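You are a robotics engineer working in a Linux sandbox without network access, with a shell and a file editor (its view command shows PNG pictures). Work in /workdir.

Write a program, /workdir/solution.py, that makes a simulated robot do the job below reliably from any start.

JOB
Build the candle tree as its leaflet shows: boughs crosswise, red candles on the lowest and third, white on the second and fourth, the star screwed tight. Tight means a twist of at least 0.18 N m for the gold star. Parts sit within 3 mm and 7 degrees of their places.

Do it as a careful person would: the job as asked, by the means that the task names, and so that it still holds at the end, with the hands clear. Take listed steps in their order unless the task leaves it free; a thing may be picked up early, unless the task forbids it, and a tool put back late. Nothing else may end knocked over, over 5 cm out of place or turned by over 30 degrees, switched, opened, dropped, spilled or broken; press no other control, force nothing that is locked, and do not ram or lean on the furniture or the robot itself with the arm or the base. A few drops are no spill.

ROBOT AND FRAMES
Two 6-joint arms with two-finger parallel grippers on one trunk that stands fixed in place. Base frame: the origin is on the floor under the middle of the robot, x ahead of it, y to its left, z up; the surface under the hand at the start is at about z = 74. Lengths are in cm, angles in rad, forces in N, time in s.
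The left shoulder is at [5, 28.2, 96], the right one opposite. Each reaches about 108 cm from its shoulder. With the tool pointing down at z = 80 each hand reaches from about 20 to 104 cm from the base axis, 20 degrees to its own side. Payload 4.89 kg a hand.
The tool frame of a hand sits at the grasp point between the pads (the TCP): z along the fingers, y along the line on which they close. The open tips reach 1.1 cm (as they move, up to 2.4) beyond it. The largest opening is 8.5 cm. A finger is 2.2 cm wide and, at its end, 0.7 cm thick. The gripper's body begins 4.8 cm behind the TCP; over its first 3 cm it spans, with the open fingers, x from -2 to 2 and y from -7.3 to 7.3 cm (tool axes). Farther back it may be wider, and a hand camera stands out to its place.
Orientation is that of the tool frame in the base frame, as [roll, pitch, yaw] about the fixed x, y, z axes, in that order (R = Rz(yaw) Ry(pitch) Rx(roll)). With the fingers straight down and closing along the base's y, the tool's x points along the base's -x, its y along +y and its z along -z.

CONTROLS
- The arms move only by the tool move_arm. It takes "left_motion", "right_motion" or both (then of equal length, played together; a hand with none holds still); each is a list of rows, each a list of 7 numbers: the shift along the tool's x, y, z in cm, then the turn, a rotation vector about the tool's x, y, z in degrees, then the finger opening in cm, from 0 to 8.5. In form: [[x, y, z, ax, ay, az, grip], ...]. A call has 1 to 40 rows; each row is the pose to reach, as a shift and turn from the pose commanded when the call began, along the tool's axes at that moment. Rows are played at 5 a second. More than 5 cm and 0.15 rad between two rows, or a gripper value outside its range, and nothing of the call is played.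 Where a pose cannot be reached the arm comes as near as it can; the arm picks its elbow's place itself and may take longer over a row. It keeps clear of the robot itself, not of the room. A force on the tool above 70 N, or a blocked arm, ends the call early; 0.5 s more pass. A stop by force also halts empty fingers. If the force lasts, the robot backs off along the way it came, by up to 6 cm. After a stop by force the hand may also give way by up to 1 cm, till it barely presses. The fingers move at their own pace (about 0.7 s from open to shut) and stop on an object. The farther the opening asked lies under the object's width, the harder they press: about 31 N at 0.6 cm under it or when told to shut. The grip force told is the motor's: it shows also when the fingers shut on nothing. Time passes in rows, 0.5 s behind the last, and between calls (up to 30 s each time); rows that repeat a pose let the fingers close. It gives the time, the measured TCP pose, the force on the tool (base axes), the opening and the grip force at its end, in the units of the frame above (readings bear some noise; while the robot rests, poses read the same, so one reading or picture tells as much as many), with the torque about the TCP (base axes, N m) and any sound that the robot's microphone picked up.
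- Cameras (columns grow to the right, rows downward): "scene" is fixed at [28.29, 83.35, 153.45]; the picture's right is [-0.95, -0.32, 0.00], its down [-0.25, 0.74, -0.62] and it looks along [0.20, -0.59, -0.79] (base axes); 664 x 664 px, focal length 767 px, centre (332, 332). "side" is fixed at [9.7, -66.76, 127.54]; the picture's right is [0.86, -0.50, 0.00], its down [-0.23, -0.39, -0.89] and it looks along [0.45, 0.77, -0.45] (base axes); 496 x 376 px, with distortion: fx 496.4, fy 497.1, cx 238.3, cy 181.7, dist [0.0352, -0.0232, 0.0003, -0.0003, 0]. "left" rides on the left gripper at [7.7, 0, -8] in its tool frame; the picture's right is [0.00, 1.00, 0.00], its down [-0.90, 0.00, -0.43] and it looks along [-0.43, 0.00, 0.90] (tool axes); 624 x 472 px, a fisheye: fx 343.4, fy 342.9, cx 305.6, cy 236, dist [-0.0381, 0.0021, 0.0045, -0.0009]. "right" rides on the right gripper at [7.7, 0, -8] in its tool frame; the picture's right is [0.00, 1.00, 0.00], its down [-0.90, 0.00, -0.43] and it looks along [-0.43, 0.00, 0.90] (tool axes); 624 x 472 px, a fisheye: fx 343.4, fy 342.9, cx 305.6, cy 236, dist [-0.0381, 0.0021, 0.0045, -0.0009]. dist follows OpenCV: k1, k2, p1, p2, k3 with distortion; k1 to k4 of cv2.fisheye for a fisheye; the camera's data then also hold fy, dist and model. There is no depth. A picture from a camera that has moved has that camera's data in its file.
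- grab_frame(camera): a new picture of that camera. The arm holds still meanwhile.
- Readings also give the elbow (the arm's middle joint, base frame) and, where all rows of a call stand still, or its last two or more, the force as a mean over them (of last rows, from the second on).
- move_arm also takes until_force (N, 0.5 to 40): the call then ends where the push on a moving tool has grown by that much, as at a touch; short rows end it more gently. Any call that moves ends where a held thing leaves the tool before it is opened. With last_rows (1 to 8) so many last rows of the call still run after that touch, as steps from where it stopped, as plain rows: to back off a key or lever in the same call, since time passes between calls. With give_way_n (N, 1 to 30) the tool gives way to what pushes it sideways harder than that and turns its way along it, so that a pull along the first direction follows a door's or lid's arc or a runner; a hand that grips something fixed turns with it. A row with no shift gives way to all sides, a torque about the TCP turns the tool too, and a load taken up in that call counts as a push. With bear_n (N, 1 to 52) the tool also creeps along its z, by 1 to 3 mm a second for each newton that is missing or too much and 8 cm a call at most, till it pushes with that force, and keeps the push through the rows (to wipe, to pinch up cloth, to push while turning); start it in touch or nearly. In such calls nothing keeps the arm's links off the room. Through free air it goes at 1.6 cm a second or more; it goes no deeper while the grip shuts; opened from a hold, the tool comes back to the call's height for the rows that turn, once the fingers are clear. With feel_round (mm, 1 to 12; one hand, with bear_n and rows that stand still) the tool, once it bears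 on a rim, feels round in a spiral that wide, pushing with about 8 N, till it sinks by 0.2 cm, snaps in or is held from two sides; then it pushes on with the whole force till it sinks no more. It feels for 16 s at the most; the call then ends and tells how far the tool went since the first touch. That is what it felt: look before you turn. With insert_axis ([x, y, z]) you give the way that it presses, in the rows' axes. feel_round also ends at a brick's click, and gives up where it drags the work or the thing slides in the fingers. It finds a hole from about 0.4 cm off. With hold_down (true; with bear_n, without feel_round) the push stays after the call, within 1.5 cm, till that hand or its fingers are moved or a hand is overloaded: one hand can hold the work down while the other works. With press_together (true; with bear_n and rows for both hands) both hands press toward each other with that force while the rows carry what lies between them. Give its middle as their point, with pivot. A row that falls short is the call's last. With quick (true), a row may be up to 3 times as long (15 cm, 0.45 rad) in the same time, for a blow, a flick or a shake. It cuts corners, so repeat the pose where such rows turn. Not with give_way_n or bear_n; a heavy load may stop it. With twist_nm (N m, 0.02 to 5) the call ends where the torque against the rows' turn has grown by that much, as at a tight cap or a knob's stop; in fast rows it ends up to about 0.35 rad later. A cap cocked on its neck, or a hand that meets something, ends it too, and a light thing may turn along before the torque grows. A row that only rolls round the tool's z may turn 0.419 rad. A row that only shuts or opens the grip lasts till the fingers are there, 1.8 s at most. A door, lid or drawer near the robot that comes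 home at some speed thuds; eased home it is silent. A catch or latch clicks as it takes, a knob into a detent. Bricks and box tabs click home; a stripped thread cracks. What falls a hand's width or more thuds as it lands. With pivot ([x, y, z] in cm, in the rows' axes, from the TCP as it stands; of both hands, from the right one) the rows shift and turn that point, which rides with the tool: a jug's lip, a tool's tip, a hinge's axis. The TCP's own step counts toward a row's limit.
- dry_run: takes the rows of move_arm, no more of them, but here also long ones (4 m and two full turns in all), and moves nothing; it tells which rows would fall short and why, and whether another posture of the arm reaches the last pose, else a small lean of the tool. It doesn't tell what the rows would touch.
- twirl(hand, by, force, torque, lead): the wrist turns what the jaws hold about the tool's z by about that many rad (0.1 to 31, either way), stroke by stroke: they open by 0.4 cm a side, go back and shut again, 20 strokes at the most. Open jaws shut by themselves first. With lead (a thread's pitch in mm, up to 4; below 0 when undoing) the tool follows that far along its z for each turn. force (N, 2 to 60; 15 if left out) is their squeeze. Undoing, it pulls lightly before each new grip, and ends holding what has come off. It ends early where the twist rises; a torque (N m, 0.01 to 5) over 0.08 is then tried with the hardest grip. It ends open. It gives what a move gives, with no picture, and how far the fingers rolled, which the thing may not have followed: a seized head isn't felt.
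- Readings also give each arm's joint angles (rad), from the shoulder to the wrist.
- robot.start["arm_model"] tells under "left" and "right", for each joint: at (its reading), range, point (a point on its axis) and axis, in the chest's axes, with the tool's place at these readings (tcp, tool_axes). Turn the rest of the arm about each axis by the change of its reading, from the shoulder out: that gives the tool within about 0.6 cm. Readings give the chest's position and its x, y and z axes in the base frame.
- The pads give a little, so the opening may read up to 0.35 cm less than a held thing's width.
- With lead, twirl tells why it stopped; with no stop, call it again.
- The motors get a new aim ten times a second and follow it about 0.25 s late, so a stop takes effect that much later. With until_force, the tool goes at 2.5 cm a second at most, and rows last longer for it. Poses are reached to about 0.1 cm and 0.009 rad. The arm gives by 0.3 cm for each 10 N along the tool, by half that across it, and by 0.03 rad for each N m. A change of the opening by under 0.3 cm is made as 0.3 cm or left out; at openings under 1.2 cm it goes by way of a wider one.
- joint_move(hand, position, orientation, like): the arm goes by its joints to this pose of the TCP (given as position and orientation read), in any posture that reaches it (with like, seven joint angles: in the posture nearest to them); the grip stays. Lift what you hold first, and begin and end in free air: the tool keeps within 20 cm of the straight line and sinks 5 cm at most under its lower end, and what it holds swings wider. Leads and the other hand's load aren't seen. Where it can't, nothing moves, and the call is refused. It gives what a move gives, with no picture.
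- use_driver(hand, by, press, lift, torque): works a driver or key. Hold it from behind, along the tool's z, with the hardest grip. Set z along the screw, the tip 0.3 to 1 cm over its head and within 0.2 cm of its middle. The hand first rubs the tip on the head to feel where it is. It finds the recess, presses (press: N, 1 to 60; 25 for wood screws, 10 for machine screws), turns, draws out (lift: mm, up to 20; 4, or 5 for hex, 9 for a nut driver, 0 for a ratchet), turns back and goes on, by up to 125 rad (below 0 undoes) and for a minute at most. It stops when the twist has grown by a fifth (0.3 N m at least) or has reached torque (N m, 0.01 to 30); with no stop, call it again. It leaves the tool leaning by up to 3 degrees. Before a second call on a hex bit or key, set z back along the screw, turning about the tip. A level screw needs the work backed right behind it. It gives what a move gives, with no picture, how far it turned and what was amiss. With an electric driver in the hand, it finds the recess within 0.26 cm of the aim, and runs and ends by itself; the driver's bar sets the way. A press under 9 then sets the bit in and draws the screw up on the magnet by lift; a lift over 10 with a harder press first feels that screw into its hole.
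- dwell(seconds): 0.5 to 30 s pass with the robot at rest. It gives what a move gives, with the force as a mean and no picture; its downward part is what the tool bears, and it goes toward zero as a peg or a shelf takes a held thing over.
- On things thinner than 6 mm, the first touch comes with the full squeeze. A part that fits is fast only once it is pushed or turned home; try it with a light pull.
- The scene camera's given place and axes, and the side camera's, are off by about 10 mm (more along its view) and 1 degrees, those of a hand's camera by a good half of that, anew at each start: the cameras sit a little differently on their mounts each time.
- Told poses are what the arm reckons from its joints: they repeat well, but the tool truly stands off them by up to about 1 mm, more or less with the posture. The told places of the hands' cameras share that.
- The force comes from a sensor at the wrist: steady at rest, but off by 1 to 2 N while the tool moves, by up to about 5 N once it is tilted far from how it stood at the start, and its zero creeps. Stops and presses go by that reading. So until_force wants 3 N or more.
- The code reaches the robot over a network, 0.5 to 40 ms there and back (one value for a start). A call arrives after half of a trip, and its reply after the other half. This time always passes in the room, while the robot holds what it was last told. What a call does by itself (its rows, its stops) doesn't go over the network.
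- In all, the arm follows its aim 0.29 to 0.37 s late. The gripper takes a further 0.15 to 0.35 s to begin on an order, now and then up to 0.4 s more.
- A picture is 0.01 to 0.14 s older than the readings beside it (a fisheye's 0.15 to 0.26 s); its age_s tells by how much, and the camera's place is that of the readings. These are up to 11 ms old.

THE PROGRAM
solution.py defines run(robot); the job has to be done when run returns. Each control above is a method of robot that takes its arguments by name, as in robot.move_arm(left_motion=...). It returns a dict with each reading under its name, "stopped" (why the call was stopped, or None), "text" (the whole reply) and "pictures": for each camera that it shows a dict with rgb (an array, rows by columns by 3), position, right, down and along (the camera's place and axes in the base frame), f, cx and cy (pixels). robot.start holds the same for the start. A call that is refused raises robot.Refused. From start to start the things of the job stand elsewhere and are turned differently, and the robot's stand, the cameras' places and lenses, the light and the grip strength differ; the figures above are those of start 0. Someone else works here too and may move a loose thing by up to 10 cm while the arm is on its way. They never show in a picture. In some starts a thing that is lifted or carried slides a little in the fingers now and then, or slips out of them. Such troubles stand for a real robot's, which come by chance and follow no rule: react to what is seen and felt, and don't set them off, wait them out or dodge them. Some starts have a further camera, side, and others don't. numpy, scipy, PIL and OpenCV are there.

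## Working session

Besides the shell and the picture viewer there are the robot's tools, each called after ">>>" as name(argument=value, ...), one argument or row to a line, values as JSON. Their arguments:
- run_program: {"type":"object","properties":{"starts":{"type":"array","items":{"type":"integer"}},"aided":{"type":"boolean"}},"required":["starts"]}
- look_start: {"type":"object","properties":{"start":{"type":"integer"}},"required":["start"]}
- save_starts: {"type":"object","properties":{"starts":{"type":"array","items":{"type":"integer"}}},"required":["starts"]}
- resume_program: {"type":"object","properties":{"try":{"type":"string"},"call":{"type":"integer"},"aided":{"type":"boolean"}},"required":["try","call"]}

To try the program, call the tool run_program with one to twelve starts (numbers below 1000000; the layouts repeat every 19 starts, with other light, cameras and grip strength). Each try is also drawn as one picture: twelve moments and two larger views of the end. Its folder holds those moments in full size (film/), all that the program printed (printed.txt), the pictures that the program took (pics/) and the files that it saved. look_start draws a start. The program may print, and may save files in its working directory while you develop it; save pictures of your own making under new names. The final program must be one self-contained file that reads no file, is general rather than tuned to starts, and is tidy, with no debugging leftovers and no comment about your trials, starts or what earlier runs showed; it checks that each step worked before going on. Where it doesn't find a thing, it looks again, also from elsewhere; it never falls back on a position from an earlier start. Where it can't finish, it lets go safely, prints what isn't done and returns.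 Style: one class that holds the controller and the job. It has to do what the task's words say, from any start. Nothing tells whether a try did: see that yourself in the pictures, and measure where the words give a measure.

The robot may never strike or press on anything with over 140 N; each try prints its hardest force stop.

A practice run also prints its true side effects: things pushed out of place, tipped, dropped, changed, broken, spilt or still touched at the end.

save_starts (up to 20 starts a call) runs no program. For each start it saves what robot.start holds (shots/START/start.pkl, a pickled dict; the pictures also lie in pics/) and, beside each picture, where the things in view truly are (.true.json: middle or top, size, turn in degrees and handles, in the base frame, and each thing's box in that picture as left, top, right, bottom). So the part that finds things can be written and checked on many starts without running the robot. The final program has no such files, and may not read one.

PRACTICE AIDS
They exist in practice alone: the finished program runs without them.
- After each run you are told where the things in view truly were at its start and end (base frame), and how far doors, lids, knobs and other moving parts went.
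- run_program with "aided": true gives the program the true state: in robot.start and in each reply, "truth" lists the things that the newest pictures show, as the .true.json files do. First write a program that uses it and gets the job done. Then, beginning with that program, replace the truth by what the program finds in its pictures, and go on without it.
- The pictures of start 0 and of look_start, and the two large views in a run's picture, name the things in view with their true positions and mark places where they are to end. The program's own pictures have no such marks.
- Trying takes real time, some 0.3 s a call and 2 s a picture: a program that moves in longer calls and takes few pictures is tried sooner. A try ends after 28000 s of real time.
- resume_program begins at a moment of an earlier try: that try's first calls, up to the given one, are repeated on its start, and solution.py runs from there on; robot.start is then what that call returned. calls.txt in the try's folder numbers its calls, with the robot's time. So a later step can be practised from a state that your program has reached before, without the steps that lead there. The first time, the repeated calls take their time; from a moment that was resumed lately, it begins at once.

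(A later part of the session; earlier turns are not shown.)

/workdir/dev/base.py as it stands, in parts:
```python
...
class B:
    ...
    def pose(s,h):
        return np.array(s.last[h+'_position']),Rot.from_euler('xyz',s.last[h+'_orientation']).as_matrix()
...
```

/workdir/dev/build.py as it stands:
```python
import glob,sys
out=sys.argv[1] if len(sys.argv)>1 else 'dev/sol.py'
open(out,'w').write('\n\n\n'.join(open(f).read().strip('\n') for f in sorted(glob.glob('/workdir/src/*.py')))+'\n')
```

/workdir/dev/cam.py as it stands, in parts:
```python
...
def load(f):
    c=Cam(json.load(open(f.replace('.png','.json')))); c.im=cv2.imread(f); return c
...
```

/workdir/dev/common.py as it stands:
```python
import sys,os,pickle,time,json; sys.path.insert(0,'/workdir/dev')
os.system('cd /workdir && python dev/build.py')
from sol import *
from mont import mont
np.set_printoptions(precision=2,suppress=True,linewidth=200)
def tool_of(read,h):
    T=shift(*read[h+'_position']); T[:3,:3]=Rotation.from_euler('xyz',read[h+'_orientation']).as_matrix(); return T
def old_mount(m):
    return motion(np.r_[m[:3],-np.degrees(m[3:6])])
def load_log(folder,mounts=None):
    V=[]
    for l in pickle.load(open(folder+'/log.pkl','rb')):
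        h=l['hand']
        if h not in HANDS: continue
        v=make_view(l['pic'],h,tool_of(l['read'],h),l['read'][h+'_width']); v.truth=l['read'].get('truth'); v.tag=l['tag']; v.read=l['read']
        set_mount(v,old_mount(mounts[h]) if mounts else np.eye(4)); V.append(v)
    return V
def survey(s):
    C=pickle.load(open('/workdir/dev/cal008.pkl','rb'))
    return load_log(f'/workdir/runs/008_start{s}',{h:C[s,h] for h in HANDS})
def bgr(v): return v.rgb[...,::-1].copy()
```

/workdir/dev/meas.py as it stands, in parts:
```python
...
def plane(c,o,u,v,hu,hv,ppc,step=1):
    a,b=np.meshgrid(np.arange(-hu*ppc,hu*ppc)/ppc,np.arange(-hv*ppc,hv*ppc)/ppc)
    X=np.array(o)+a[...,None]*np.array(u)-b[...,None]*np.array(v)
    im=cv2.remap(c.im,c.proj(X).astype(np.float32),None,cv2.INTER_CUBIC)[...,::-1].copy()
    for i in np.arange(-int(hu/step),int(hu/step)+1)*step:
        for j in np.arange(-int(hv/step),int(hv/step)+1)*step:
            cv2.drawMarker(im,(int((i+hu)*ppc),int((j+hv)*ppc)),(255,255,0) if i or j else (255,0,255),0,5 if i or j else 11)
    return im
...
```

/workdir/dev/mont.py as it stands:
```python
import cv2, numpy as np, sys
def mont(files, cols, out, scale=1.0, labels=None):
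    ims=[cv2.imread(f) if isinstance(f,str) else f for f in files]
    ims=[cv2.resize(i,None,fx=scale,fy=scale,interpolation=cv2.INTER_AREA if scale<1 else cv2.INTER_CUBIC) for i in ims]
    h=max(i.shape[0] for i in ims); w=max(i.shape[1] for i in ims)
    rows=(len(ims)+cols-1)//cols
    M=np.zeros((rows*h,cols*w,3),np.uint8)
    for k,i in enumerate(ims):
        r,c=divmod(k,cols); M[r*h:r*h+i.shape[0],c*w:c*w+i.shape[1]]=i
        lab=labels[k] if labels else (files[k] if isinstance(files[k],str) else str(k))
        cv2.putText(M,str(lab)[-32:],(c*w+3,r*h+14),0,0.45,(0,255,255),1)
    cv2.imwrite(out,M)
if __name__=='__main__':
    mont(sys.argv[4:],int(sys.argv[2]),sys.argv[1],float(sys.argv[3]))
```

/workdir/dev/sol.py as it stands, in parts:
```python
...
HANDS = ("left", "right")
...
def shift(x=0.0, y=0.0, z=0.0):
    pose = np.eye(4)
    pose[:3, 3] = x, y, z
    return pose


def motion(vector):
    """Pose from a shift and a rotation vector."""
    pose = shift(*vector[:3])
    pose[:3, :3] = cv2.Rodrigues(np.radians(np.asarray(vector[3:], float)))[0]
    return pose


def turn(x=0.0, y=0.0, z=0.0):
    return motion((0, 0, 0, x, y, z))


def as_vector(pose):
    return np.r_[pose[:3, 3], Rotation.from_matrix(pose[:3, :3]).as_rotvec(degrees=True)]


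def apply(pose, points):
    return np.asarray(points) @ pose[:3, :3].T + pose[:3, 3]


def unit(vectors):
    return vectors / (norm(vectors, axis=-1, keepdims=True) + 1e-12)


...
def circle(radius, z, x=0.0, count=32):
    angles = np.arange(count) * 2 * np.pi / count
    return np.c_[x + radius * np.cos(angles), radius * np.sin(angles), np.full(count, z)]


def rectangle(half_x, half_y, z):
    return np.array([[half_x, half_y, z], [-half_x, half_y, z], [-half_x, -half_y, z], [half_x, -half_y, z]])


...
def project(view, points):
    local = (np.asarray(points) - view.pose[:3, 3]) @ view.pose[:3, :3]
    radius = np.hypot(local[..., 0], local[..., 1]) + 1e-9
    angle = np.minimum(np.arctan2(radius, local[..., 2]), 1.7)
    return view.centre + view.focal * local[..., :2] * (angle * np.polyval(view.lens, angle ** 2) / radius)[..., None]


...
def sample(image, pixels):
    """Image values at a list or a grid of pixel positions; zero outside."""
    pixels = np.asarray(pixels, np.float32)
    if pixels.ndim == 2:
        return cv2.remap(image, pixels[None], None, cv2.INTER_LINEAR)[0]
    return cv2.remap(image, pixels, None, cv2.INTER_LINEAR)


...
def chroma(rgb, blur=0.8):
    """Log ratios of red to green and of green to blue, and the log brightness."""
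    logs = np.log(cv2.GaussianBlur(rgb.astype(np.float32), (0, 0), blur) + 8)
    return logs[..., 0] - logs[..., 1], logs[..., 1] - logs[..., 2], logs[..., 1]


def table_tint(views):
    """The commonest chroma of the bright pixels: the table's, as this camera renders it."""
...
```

View /workdir/dev/m1.png

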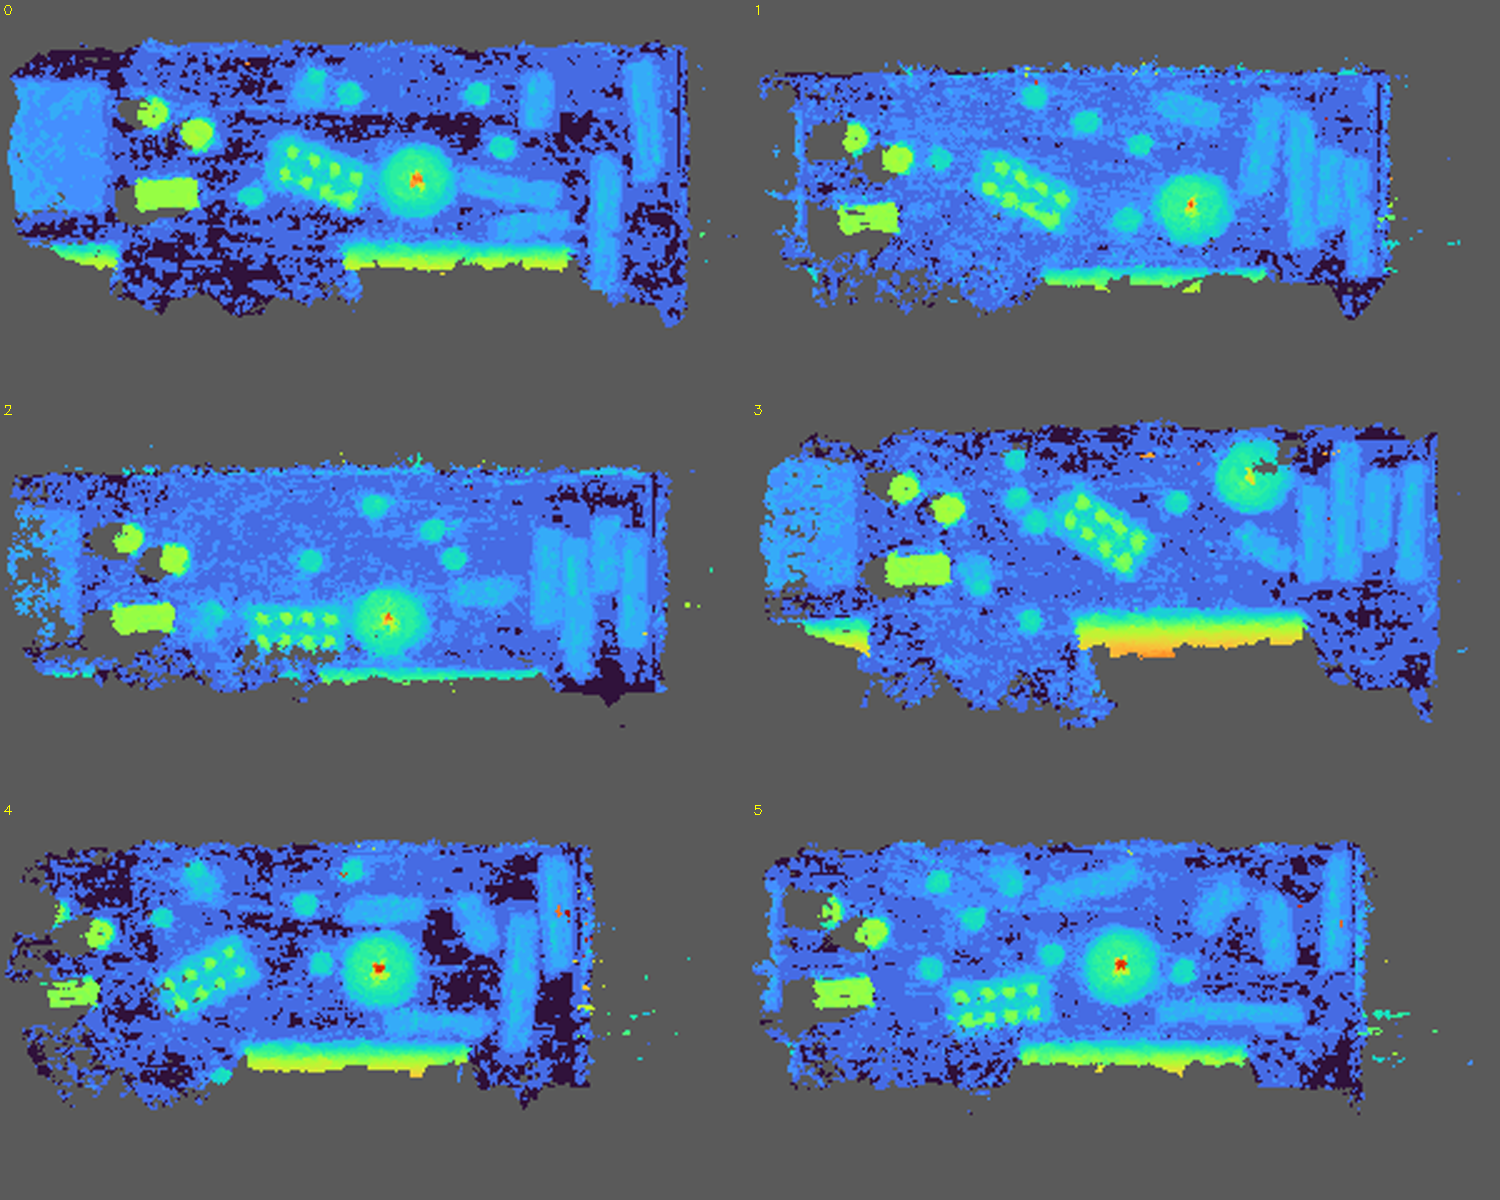

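```bash
cd /workdir && cat > dev/t3.py <<'E'
from common import *
import collections
ims=[]
for s,k in ((4,13),(9,14),(18,5),(15,12),(11,5)):
    V=survey(s)
    for h in HANDS:
        W=[v for v in V if v.hand==h]; t=table_tint(W); print(s,h,t,np.array([table_tint([v]) for v in W]).T.round(2).tolist())
        for v in W: v.tint=t
    v=V[k]; a,b,l=chroma(v.rgb)
    cm=lambda x,sc: cv2.applyColorMap(np.uint8(np.clip(128+x*sc,0,255)),cv2.COLORMAP_TURBO)[:330]
    ims+=[bgr(v)[:330],cm(a-v.tint[0],200),cm(b-v.tint[1],200)]
mont(ims,3,'dev/m1.png',0.9)
E
python dev/t3.py
```

```text
4 left [0.21 0.42] [[0.1899999976158142, 0.20000000298023224, 0.20000000298023224, 0.20999999344348907, 0.2199999988079071, 0.2199999988079071, 0.1599999964237213, 0.23000000417232513, 0.20999999344348907, 0.20999999344348907], [0.38999998569488525, 0.4099999964237213, 0.4099999964237213, 0.41999998688697815, 0.41999998688697815, 0.4300000071525574, 0.3400000035762787, 0.4300000071525574, 0.41999998688697815, 0.41999998688697815]]
4 right [0.27 0.46] [[0.28999999165534973, 0.2800000011920929, 0.27000001072883606, 0.27000001072883606, 0.27000001072883606, 0.25999999046325684, 0.2800000011920929, 0.2800000011920929, 0.27000001072883606, 0.2800000011920929], [0.4699999988079071, 0.46000000834465027, 0.46000000834465027, 0.46000000834465027, 0.46000000834465027, 0.44999998807907104, 0.4699999988079071, 0.4699999988079071, 0.46000000834465027, 0.46000000834465027]]
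9 left [0.23 0.42] [[0.20000000298023224, 0.2199999988079071, 0.2199999988079071, 0.23000000417232513, 0.23000000417232513, 0.23999999463558197, 0.20000000298023224, 0.25, 0.23999999463558197, 0.23000000417232513], [0.3799999952316284, 0.4099999964237213, 0.4099999964237213, 0.41999998688697815, 0.41999998688697815, 0.4399999976158142, 0.3700000047683716, 0.4399999976158142, 0.4300000071525574, 0.4300000071525574]]
9 right [0.26 0.46] [[0.27000001072883606, 0.27000001072883606, 0.25999999046325684, 0.25999999046325684, 0.25999999046325684, 0.25, 0.25999999046325684, 0.27000001072883606, 0.25999999046325684, 0.27000001072883606], [0.4699999988079071, 0.46000000834465027, 0.46000000834465027, 0.46000000834465027, 0.46000000834465027, 0.44999998807907104, 0.4699999988079071, 0.4699999988079071, 0.46000000834465027, 0.4699999988079071]]
18 left [0.19 0.4 ] [[0.18000000715255737, 0.1899999976158142, 0.18000000715255737, 0.1899999976158142, 0.18000000715255737, 0.20000000298023224, 0.17000000178813934, 0.20000000298023224, 0.1899999976158142, 0.20000000298023224], [0.3700000047683716, 0.38999998569488525, 0.3799999952316284, 0.4000000059604645, 0.4000000059604645, 0.4099999964237213, 0.3499999940395355, 0.41999998688697815, 0.4099999964237213, 0.4000000059604645]]
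18 right [0.23 0.42] [[0.23999999463558197, 0.23999999463558197, 0.23000000417232513, 0.23000000417232513, 0.23000000417232513, 0.2199999988079071, 0.23000000417232513, 0.23999999463558197, 0.23000000417232513, 0.23999999463558197], [0.4399999976158142, 0.4300000071525574, 0.4300000071525574, 0.41999998688697815, 0.41999998688697815, 0.4000000059604645, 0.41999998688697815, 0.4300000071525574, 0.41999998688697815, 0.4300000071525574]]
15 left [0.25 0.43] [[0.23000000417232513, 0.25, 0.23999999463558197, 0.25, 0.25, 0.25999999046325684, 0.20000000298023224, 0.25, 0.25999999046325684, 0.25], [0.4000000059604645, 0.4300000071525574, 0.41999998688697815, 0.4399999976158142, 0.4399999976158142, 0.44999998807907104, 0.3499999940395355, 0.4399999976158142, 0.4399999976158142, 0.4300000071525574]]
15 right [0.25 0.44] [[0.27000001072883606, 0.25, 0.25, 0.23999999463558197, 0.23999999463558197, 0.23999999463558197, 0.25, 0.25999999046325684, 0.25, 0.25999999046325684], [0.44999998807907104, 0.4300000071525574, 0.4399999976158142, 0.4300000071525574, 0.4399999976158142, 0.4300000071525574, 0.4399999976158142, 0.4399999976158142, 0.4399999976158142, 0.4300000071525574]]
11 left [0.21 0.41] [[0.1899999976158142, 0.20000000298023224, 0.20000000298023224, 0.20999999344348907, 0.20999999344348907, 0.2199999988079071, 0.18000000715255737, 0.23000000417232513, 0.20999999344348907, 0.20999999344348907], [0.3799999952316284, 0.4000000059604645, 0.38999998569488525, 0.4099999964237213, 0.4099999964237213, 0.41999998688697815, 0.36000001430511475, 0.4300000071525574, 0.4099999964237213, 0.4099999964237213]]
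11 right [0.23 0.44] [[0.23999999463558197, 0.23000000417232513, 0.2199999988079071, 0.2199999988079071, 0.2199999988079071, 0.20999999344348907, 0.23000000417232513, 0.23999999463558197, 0.2199999988079071, 0.23999999463558197], [0.44999998807907104, 0.44999998807907104, 0.4399999976158142, 0.4300000071525574, 0.4300000071525574, 0.41999998688697815, 0.44999998807907104, 0.46000000834465027, 0.4300000071525574, 0.44999998807907104]]
```

View /workdir/dev/m1.png

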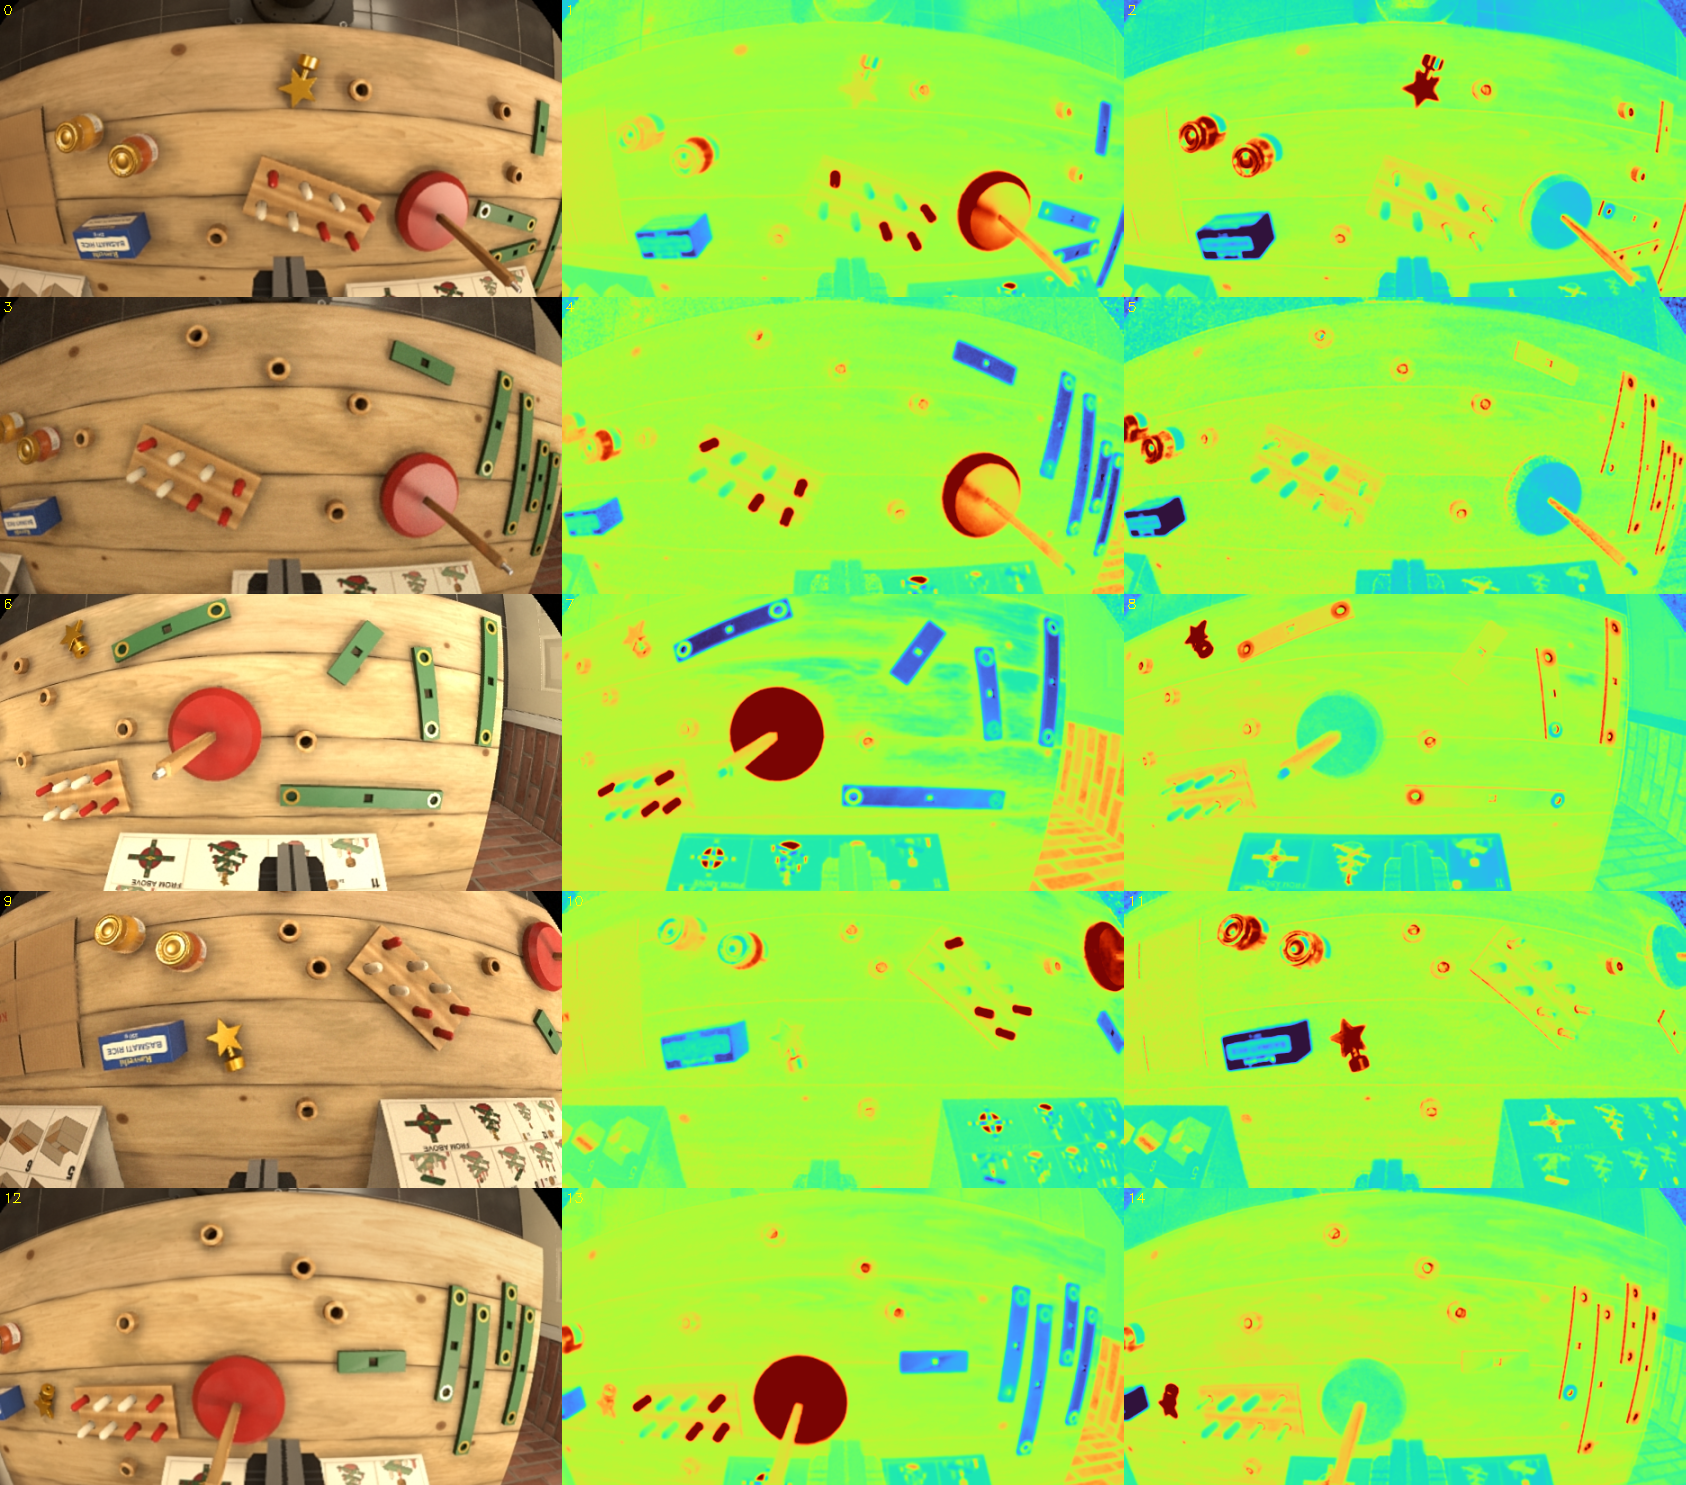

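```bash
cd /workdir && cat > dev/t4.py <<'E'
from common import *
C=pickle.load(open('dev/cal003.pkl','rb'))
V=load_log('runs/003_start0',C)+load_log('runs/004_start0',C)+load_log('runs/005_start0',C)
print(len(V))
for k,v in enumerate(V[59:]): print(k+59,v.tag,v.hand,v.tool[:3,3],v.width)
ks=[12,14,25,29,39,43,45,47,50,53,56,57,59,63,66,68]
mont([bgr(V[k]) for k in ks],4,'dev/m1.png',0.7,ks)
E
python dev/t4.py
```

```text
75
59 pre right [69.52  5.45 79.56] 5.05
60 heldA right [69.5   5.35 76.65] 2.67
61 heldA right [69.51  5.37 86.56] 2.67
62 hand left [ 55.12  -0.2  111.85] 3.0
63 hand left [ 54.91  -4.94 108.28] 3.0
64 hand left [ 54.91  -4.94 108.29] 1.0
65 hand right [ 54.92  -9.87 106.04] 2.67
66 heldB left [ 54.91  -4.95 108.27] 1.0
67 obs right [ 54.96 -15.55 111.73] 5.08
68 heldB left [ 50.36   9.05 103.55] 1.0
69 obs right [ 50.27   1.3  105.59] 8.53
70 heldB left [ 50.32   9.1  103.69] 1.0
71 obs right [ 50.26   1.31 105.59] 8.53
72 heldB left [ 50.27   9.08 103.54] 1.0
73 obs right [ 50.26   1.31 105.59] 8.53
74 heldB left [ 50.37   9.23 103.66] 1.0
```

View /workdir/dev/m1.png

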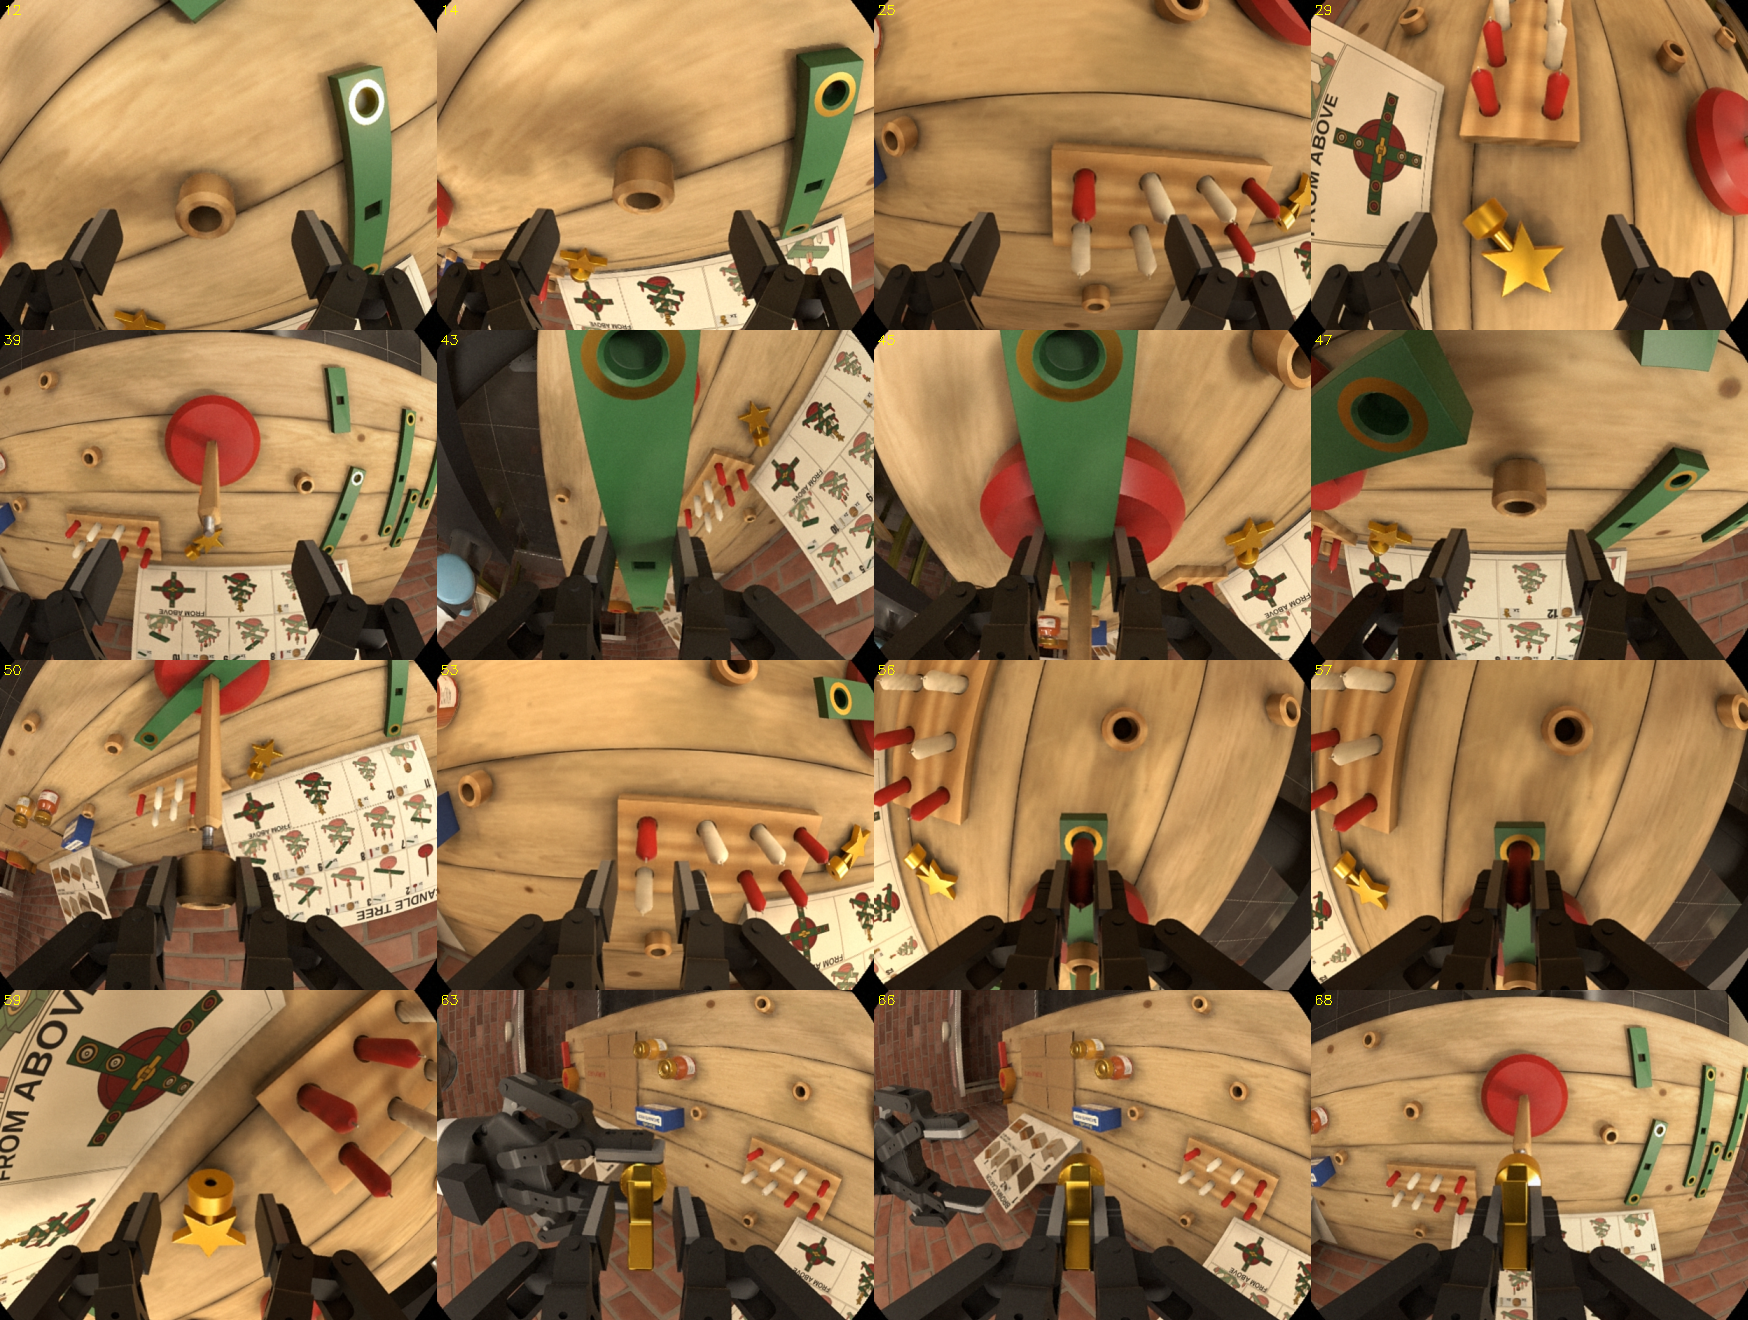

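```bash
cd /workdir && cat > src/3_parts.py <<'E'
# ---------------------------------------------------------------- the parts
# A part is a set of convex pieces, with its origin in the middle of its foot and z up its axis.
# Marks are closed lines on level faces; rests are the attitudes in which it can lie on a table.

BASE_TOP, POST_TOP, STUD_TOP = 3.2, 21.6, 23.1
BOUGH_HEIGHT, BEAD_HEIGHT, CANDLE_HEIGHT = 1.2, 2.5, 5.4
CUP_INSET, CUP_FLOOR, RACK_FLOOR = 1.6, 0.3, 0.6
LEAFLET = ((26, "red"), (22, "white"), (18, "red"), (14, "white"), (10, None))  # bough length, candles


def piece(colour, *rings):
    points = np.vstack(rings)
    hull = ConvexHull(points)
    return Record(colour=colour, points=points[hull.vertices], planes=np.unique(hull.equations.round(4), axis=0))


def lathe(colour, *profile, count=24):
    return piece(colour, *(circle(radius, z, count=count) for radius, z in profile))


def make_part(kind, name, pieces, marks=(), rests=(shift(),)):
    skin = []
    for item in pieces:
        low, high = item.points.min(0), item.points.max(0)
        axes = [np.linspace(a, b, int((b - a) / 0.2) + 2) for a, b in zip(low, high)]
        points = np.stack(np.meshgrid(*axes), -1).reshape(-1, 3)
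        depth = np.max([points @ plane[:3] + plane[3] for plane in item.planes], 0)
        skin += [item.points, points[(depth < 0.01) & (depth > -0.2)]]
    return Record(kind=kind, name=name, colour=pieces[0].colour, pieces=pieces, marks=list(marks), rests=rests,
                  skin=np.vstack(skin), pose=None)


def make_stand():
    return make_part("stand", "stand", [
        lathe("red", (6.5, 0), (6.5, 2.2), (5.3, BASE_TOP), count=48),
        piece("wood", rectangle(0.6, 0.6, BASE_TOP), rectangle(0.6, 0.6, 21.1), rectangle(0.4, 0.4, POST_TOP)),
        lathe("any", (0.3, POST_TOP), (0.3, STUD_TOP), count=12)])


def make_bough(length, cups):
    marks = [rectangle(0.7, 0.7, BOUGH_HEIGHT)]
    marks += [circle(1.2, BOUGH_HEIGHT, end * (length / 2 - CUP_INSET)) for end in (-1, 1) if cups]
    bar = piece("green", rectangle(length / 2, 1.5, 0), rectangle(length / 2, 1.5, BOUGH_HEIGHT))
    bough = make_part("bough", f"{length} cm bough", [bar], marks)
    bough.length = length
    return bough


def make_bead():
    body = lathe("wood", (1.2, 0), (1.5, 0.4), (1.5, 2.1), (1.2, BEAD_HEIGHT))
    return make_part("bead", "bead", [body], [circle(0.9, BEAD_HEIGHT), circle(0.9, 0)],
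                     (shift(), shift(-1.25, 0, 1.5) @ turn(y=90)))


def make_candle(colour):
    body = lathe(colour, (0.65, 0), (0.65, 4.7), (0.2, 5.2), count=16)
    return make_part("candle", colour + " candle", [body], rests=(shift(), shift(-2.6, 0, 0.65) @ turn(y=90)))


def make_star():
    """The plate lies in the y-z plane."""
    pieces = [lathe("gold", (1.3, 0), (1.3, 1.4), (0.45, 1.9)), lathe("gold", (0.45, 1.9), (0.45, 3.4), count=12)]
    for point in range(5):
        angles = np.radians(72 * point + np.array([0, 36, 180, -36]))
        radii = np.array([2.8, 1.2, 0.5, 1.2])
        kite = np.c_[radii * np.sin(angles), 4.5 + radii * np.cos(angles)]
        pieces.append(piece("gold", *(np.c_[np.full(4, x), kite] for x in (-0.5, 0.5))))
    return make_part("star", "star", pieces, [circle(0.35, 0)], (shift(-3.5, 0, 1.46) @ turn(y=98),))


def assembly(parts):
    """Several parts as one rigid thing, in the frame of the first."""
    pieces, marks = [], []
    for part in parts:
        inner = inv(parts[0].pose) @ part.pose
        pieces += [Record(colour=p.colour, points=apply(inner, p.points), planes=p.planes @ inv(inner))
                   for p in part.pieces]
        marks += [apply(inner, mark) for mark in part.marks]
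    return Record(kind="tree", pieces=pieces, marks=marks, pose=parts[0].pose)


def middle(part):
    return apply(part.pose, (0, 0, part.skin[:, 2].max() / 2))
E
cat > src/4_fit.py <<'E'
# ---------------------------------------------------------------- finding and measuring parts

def ramp(values, zero, one):
    return np.clip((values - zero) / (one - zero), 0, 1)


def colour_map(view, colour):
    """How well each pixel matches a paint, from 0 to 255."""
    if colour not in view.maps:
        warm, yellow, light = chroma(view.rgb)
        warm, yellow = warm - view.tint[0], yellow - view.tint[1]
        match = {"green": lambda: ramp(warm, -0.18, -0.3) * ramp(yellow, -0.42, -0.3),
                 "red": lambda: ramp(warm - 0.8 * yellow, 0.25, 0.42) * ramp(warm, -0.05, 0.05),
                 "gold": lambda: ramp(yellow - 0.6 * abs(warm), 0.2, 0.38),
                 "white": lambda: (ramp(yellow + 0.5 * warm, -0.04, -0.14) * ramp(abs(warm + 0.1), 0.22, 0.16)
                                   * ramp(light, 3.6, 4.0)),
                 "wood": lambda: ramp(abs(warm - 0.08), 0.34, 0.24) * ramp(abs(yellow - 0.15), 0.4, 0.27),
                 "any": lambda: np.ones_like(warm)}[colour]()
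        view.maps[colour] = (255 * match).astype(np.uint8)
    return view.maps[colour]


def crossing(planes, eye, points):
    """Where sight lines enter a convex piece, 1 being at the points; infinite where they miss it."""
    rate = (points - eye) @ planes[:, :3].T
    rate[abs(rate) < 1e-9] = 1e-9
    at = -(planes[:, :3] @ eye + planes[:, 3]) / rate
    enter, leave = np.where(rate < 0, at, 0).max(1), np.where(rate > 0, at, np.inf).min(1)
    return np.where(enter < leave, enter, np.inf)


def along_loop(loop, eye, spacing):
    """Points at even angles of sight along a closed line, and the line's direction there."""
    corners = np.vstack([loop, loop[:1]])
    steps = np.linspace(0, len(loop), 8 * len(loop) + 1)

    def at(places):
        return np.stack([np.interp(places, np.arange(len(corners)), axis) for axis in corners.T], 1)

    arc = np.r_[0, norm(np.diff(unit(at(steps) - eye), axis=0), axis=1).cumsum()]
    count = max(6, int(arc[-1] / spacing))
    places = np.interp((np.arange(count) + 0.5) * arc[-1] / count, arc, steps)
    return at(places), unit(np.diff(corners, axis=0))[np.minimum(places.astype(int), len(loop) - 1)]


def visible_edges(view, part, pose, others, floor):
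    """Points on a part's outline and marks that a view can see: place, outward normal in the picture, paint."""
    eye = apply(inv(pose), view.pose[:3, 3])
    loops = [(mark, "mark") for mark in part.marks]
    for item in part.pieces:
        sight = unit(item.points - eye)
        ahead = unit(sight.mean(0))
        flat = sight @ np.linalg.svd(ahead[None])[2][1:].T / np.maximum(sight @ ahead, 0.02)[:, None]
        loops.append((item.points[cv2.convexHull(flat.astype(np.float32), returnPoints=False)[:, 0]], item.colour))
    points, tangents, inner, colours = [], [], [], []
    for loop, colour in loops:
        places, ways = along_loop(loop, eye, 3.5 / view.focal[0])
        points.append(places)
        tangents.append(ways)
        inner.append(unit(loop.mean(0) - places))
        colours += [colour] * len(places)
    points, tangents, inner, colours = np.vstack(points), np.vstack(tangents), np.vstack(inner), np.array(colours)
    placed = apply(pose, points)
    pixels = project(view, placed)
    normals = unit(project(view, apply(pose, points + 0.01 * tangents)) - pixels)[:, ::-1] * (1, -1)
    normals *= -np.sign((normals * (project(view, apply(pose, points + 0.01 * inner)) - pixels)).sum(1))[:, None]
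    keep = (sample(view.free, pixels) == 255) & (placed[:, 2] > floor)
    near = 1 - 0.15 / norm(points - eye, axis=1)
    for other, place in [(part, pose)] + others:
        local, local_eye = apply(inv(place), placed), apply(inv(place), view.pose[:3, 3])
        sight = unit(local - local_eye)
        for item in other.pieces:
            centre = item.points.mean(0)
            close = keep & (norm(np.cross(sight, centre - local_eye), axis=1) < norm(item.points - centre, axis=1).max() + 0.2)
            if close.any():
                enter = crossing(item.planes + (0, 0, 0, 0.01 if other is part else -0.1), local_eye, local[close])
                keep[close] = (enter > near[close]) & ~(np.isfinite(enter) & (colours[close] == item.colour))
    return points[keep], normals[keep], colours[keep]


def find_edges(view, pixels, normals, colours, reach):
    """For each point the offset along its normal of the likeliest edge, and how distinct that is (0 to 1)."""
    offsets = np.arange(-reach - 3, reach + 4)
    lines = pixels[:, None] + offsets[:, None] * normals[:, None]
    across = normals[:, None, ::-1] * (1, -1)
    profile = sum(sample(view.rgb, lines + k * across).astype(float) for k in (-1, 0, 1)) / 3
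    slope = norm(profile[:, 4:-2] - profile[:, 2:-4], axis=2) / (profile.mean((1, 2))[:, None] + 30)
    slope = np.pad(slope, ((0, 0), (1, 1)), constant_values=9.0)
    paint = np.ones(lines.shape[:2])
    for colour in set(colours) - {"mark"}:
        paint[colours == colour] = sample(colour_map(view, colour), lines[colours == colour]) / 255
    inside, outside = np.maximum(paint[:, :-6], paint[:, 1:-5]), paint[:, 6:]
    strength = slope[:, 1:-1]
    merit = np.sqrt(strength) * (0.15 + 0.2 * inside + np.maximum(inside - outside, 0))
    merit *= (strength >= slope[:, :-2]) & (strength > slope[:, 2:])
    merit *= np.exp(-(offsets[3:-3] / reach) ** 2)
    rows, best = np.arange(len(pixels)), merit.argmax(1)
    before, peak, after = (slope[rows, best + k] for k in range(3))
    fraction = np.clip((after - before) / (2 * np.maximum(2 * peak - before - after, 1e-6)), -0.5, 0.5)
    distinct = ramp(peak, 0.04, 0.22) * (merit[rows, best] > 0) * (0.4 + 0.6 * inside[rows, best])
    return best - reach + fraction, distinct


def fit(part, pose, views, spread, others=(), held=None, floor=0.0, reaches=(10, 7, 4, 3, 3)):
    """Moves a pose till the part's edges lie on those in the pictures.

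    `spread` is the expected error of the pose along and about the part's own axes. Returns the pose,
    the share of the visible edges that were found, and the same share for the marks alone."""
    spread = np.r_[spread, 0.7]  # the last unknown is a common widening of the outline, in pixels
    state = np.zeros(7)
    for reach in reaches:
        now = pose @ motion((state * spread)[:6])
        slopes, offsets, distinct, marked = [], [], [], []
        for view in views:
            hiding = [(other, other.pose) for other in others]
            hiding += [(held[0], view.tool @ held[1])] if held else []
            points, normals, colours = visible_edges(view, part, now, hiding, floor)
            if len(points) < 6:
                continue
            pixels = project(view, apply(now, points))
            offset, weight = find_edges(view, pixels, normals, colours, reach)
            columns = [((project(view, apply(now @ motion(step), points)) - pixels) * normals).sum(1) / 0.01
                       for step in 0.01 * np.eye(6)]
            slopes.append(np.stack(columns + [colours != "mark"], 1) * spread)
            offsets.append(offset - slopes[-1][:, 6] * state[6])
            distinct.append(weight)
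            marked.append(colours == "mark")
        if sum(map(len, offsets)) < 12:
            return Record(pose=pose, score=0.0, marks=0.0)
        slopes, offsets, distinct, marked = map(np.concatenate, (slopes, offsets, distinct, marked))
        step = np.zeros(7)
        for scale in reach * np.array([1.0, 0.5, 0.25, 0.2]):
            weights = distinct / (1 + ((offsets - slopes @ step) / scale) ** 2) / 3
            step = np.linalg.solve(slopes.T * weights @ slopes + np.eye(7), slopes.T * weights @ offsets - state)
        state += step
    found = distinct * ramp(abs(offsets - slopes @ step), 2.0, 1.0)
    return Record(pose=pose @ motion((state * spread)[:6]), score=found.mean(),
                  marks=found[marked].mean() if marked.any() else 0.0)
E
cat >> dev/common.py <<'E'
def prep(V):
    for h in HANDS:
        W=[v for v in V if v.hand==h]
        if W:
            t=table_tint(W[:12])
            for v in W: v.tint=t; v.maps={}
    return V
def draw(v,part,pose,others=(),floor=0,size=None,im=None,col=(255,0,255),out=400):
    P,N,C=visible_edges(v,part,pose,[(o,o.pose) for o in others],floor)
    if len(P)==0: return np.zeros((out,out,3),np.uint8)
    px=project(v,apply(pose,P)); c=(px.min(0)+px.max(0))/2; size=size or max(np.ptp(px,axis=0).max()*1.15+16,60)
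    k=out/size; M=np.array([[k,0,out/2-k*c[0]],[0,k,out/2-k*c[1]]])
    im=cv2.warpAffine(bgr(v),M,(out,out),flags=cv2.INTER_CUBIC)
    for p in px@M[:,:2].T+M[:,2]: cv2.circle(im,tuple(np.round(p*8).astype(int).tolist()),8,col,-1,cv2.LINE_AA,3)
    return im
E
cat > dev/t5.py <<'E'
from common import *
C=pickle.load(open('dev/cal003.pkl','rb'))
V=prep(load_log('runs/003_start0',C)+load_log('runs/004_start0',C)+load_log('runs/005_start0',C))
t=time.time(); st=make_stand(); bead=make_bead(); star=make_star(); rc=make_candle('red'); wc=make_candle('white'); b26=make_bough(26,1); b18=make_bough(18,1); print('make',time.time()-t)
FL=(1,1,.01,.01,.01,5); FR=(1,1,.5,5,5,5)
cases=[(bead,shift(56.3,23.2,74),[12],FL),(bead,shift(56.3,23.2,74),[14],FL),(bead,shift(56.3,23.2,74),[47],FL),(bead,shift(56.3,23.2,74),[4],FL),
(rc,shift(64,-15.4,74.6),[25],FL),(wc,shift(64.3,-10.9,74.6),[53],FL),(wc,shift(64.3,-10.9,74.6),[26,25,27],FR),(rc,shift(64,-15.4,74.6),[27,26,25],FR),
(star,shift(67,7,74)@turn(z=148)@star.rests[0],[29,28,30],FR),(star,shift(67,7,74)@turn(z=148)@star.rests[0],[59],FR),
(st,shift(50.3,9.1,74)@turn(z=103),[39],FL),(st,shift(46,.3,74)@turn(z=103),[11],FL),(st,shift(46,.3,74)@turn(z=103),[6,7,8,9,10],FR),
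(b26,shift(54.9,44.5,74)@turn(z=3),[40],FL),(b18,shift(62.6,32.1,74)@turn(z=-8),[15,16,17,18],FR),(b26,shift(54.9,44.5,99)@turn(z=3),[42],FR)]
ims=[]
for part,T,ks,sp in cases:
    t=time.time(); fl=76 if part.kind=='candle' else 0
    r=fit(part,shift(.2,-.2,0)@T@turn(z=3),[V[k] for k in ks],sp,floor=fl)
    print(part.name,ks,r.pose[:3,3]-T[:3,3],as_vector(inv(T)@r.pose)[3:],round(r.score,2),round(r.marks,2),round(time.time()-t,2))
    ims.append(draw(V[ks[0]],part,r.pose,floor=fl))
mont(ims,4,'dev/m1.png',1)
E
python dev/t5.py
```

```text
make 0.1373908519744873
bead [12] [0.02 0.   0.  ] [-0.   -0.    4.36] 0.69 0.61 0.02
bead [14] [-0.02  0.02  0.  ] [-0.   -0.    2.45] 0.75 0.82 0.02
bead [47] [-0.09 -0.    0.  ] [ 0.   -0.    0.98] 0.75 0.93 0.02
bead [4] [ 0.03 -0.02 -0.  ] [-0.   0.   3.2] 0.84 0.94 0.02
red candle [25] [-0.    0.03 -0.  ] [-0.   -0.    2.71] 0.94 0.0 0.02
white candle [53] [-0.02  0.08  0.  ] [-0.   -0.    3.13] 0.66 0.0 0.02
white candle [26, 25, 27] [-0.08  0.02  0.06] [ 0.01 -0.32  3.2 ] 0.6 0.0 0.04
red candle [27, 26, 25] [-0.03  0.03  0.06] [-0.1  -0.01  2.51] 0.91 0.0 0.03
star [29, 28, 30] [-0.   -0.09 -0.03] [0.41 0.82 1.4 ] 0.16 0.3 0.07
star [59] [-0.17  0.02 -0.03] [1.57 1.02 2.5 ] 0.26 0.27 0.02
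stand [39] [-0.07  0.08 -0.  ] [ 0.    0.   -0.01] 0.88 0.0 0.03
stand [11] [-0.04 -0.28 -0.  ] [ 0.   -0.    0.76] 0.89 0.0 0.03
stand [6, 7, 8, 9, 10] [-0.05  0.04  0.  ] [-0.05 -0.27  1.9 ] 0.9 0.0 0.11
26 cm bough [40] [-0.04 -0.08  0.  ] [ 0.   -0.    2.92] 0.24 0.42 0.02
18 cm bough [15, 16, 17, 18] [-0.    0.06 -0.  ] [5.96 0.05 1.92] 0.32 0.43 0.08
26 cm bough [42] [ 0.18 -0.18 -0.2 ] [0.56 1.03 2.74] 0.21 0.27 0.02
```

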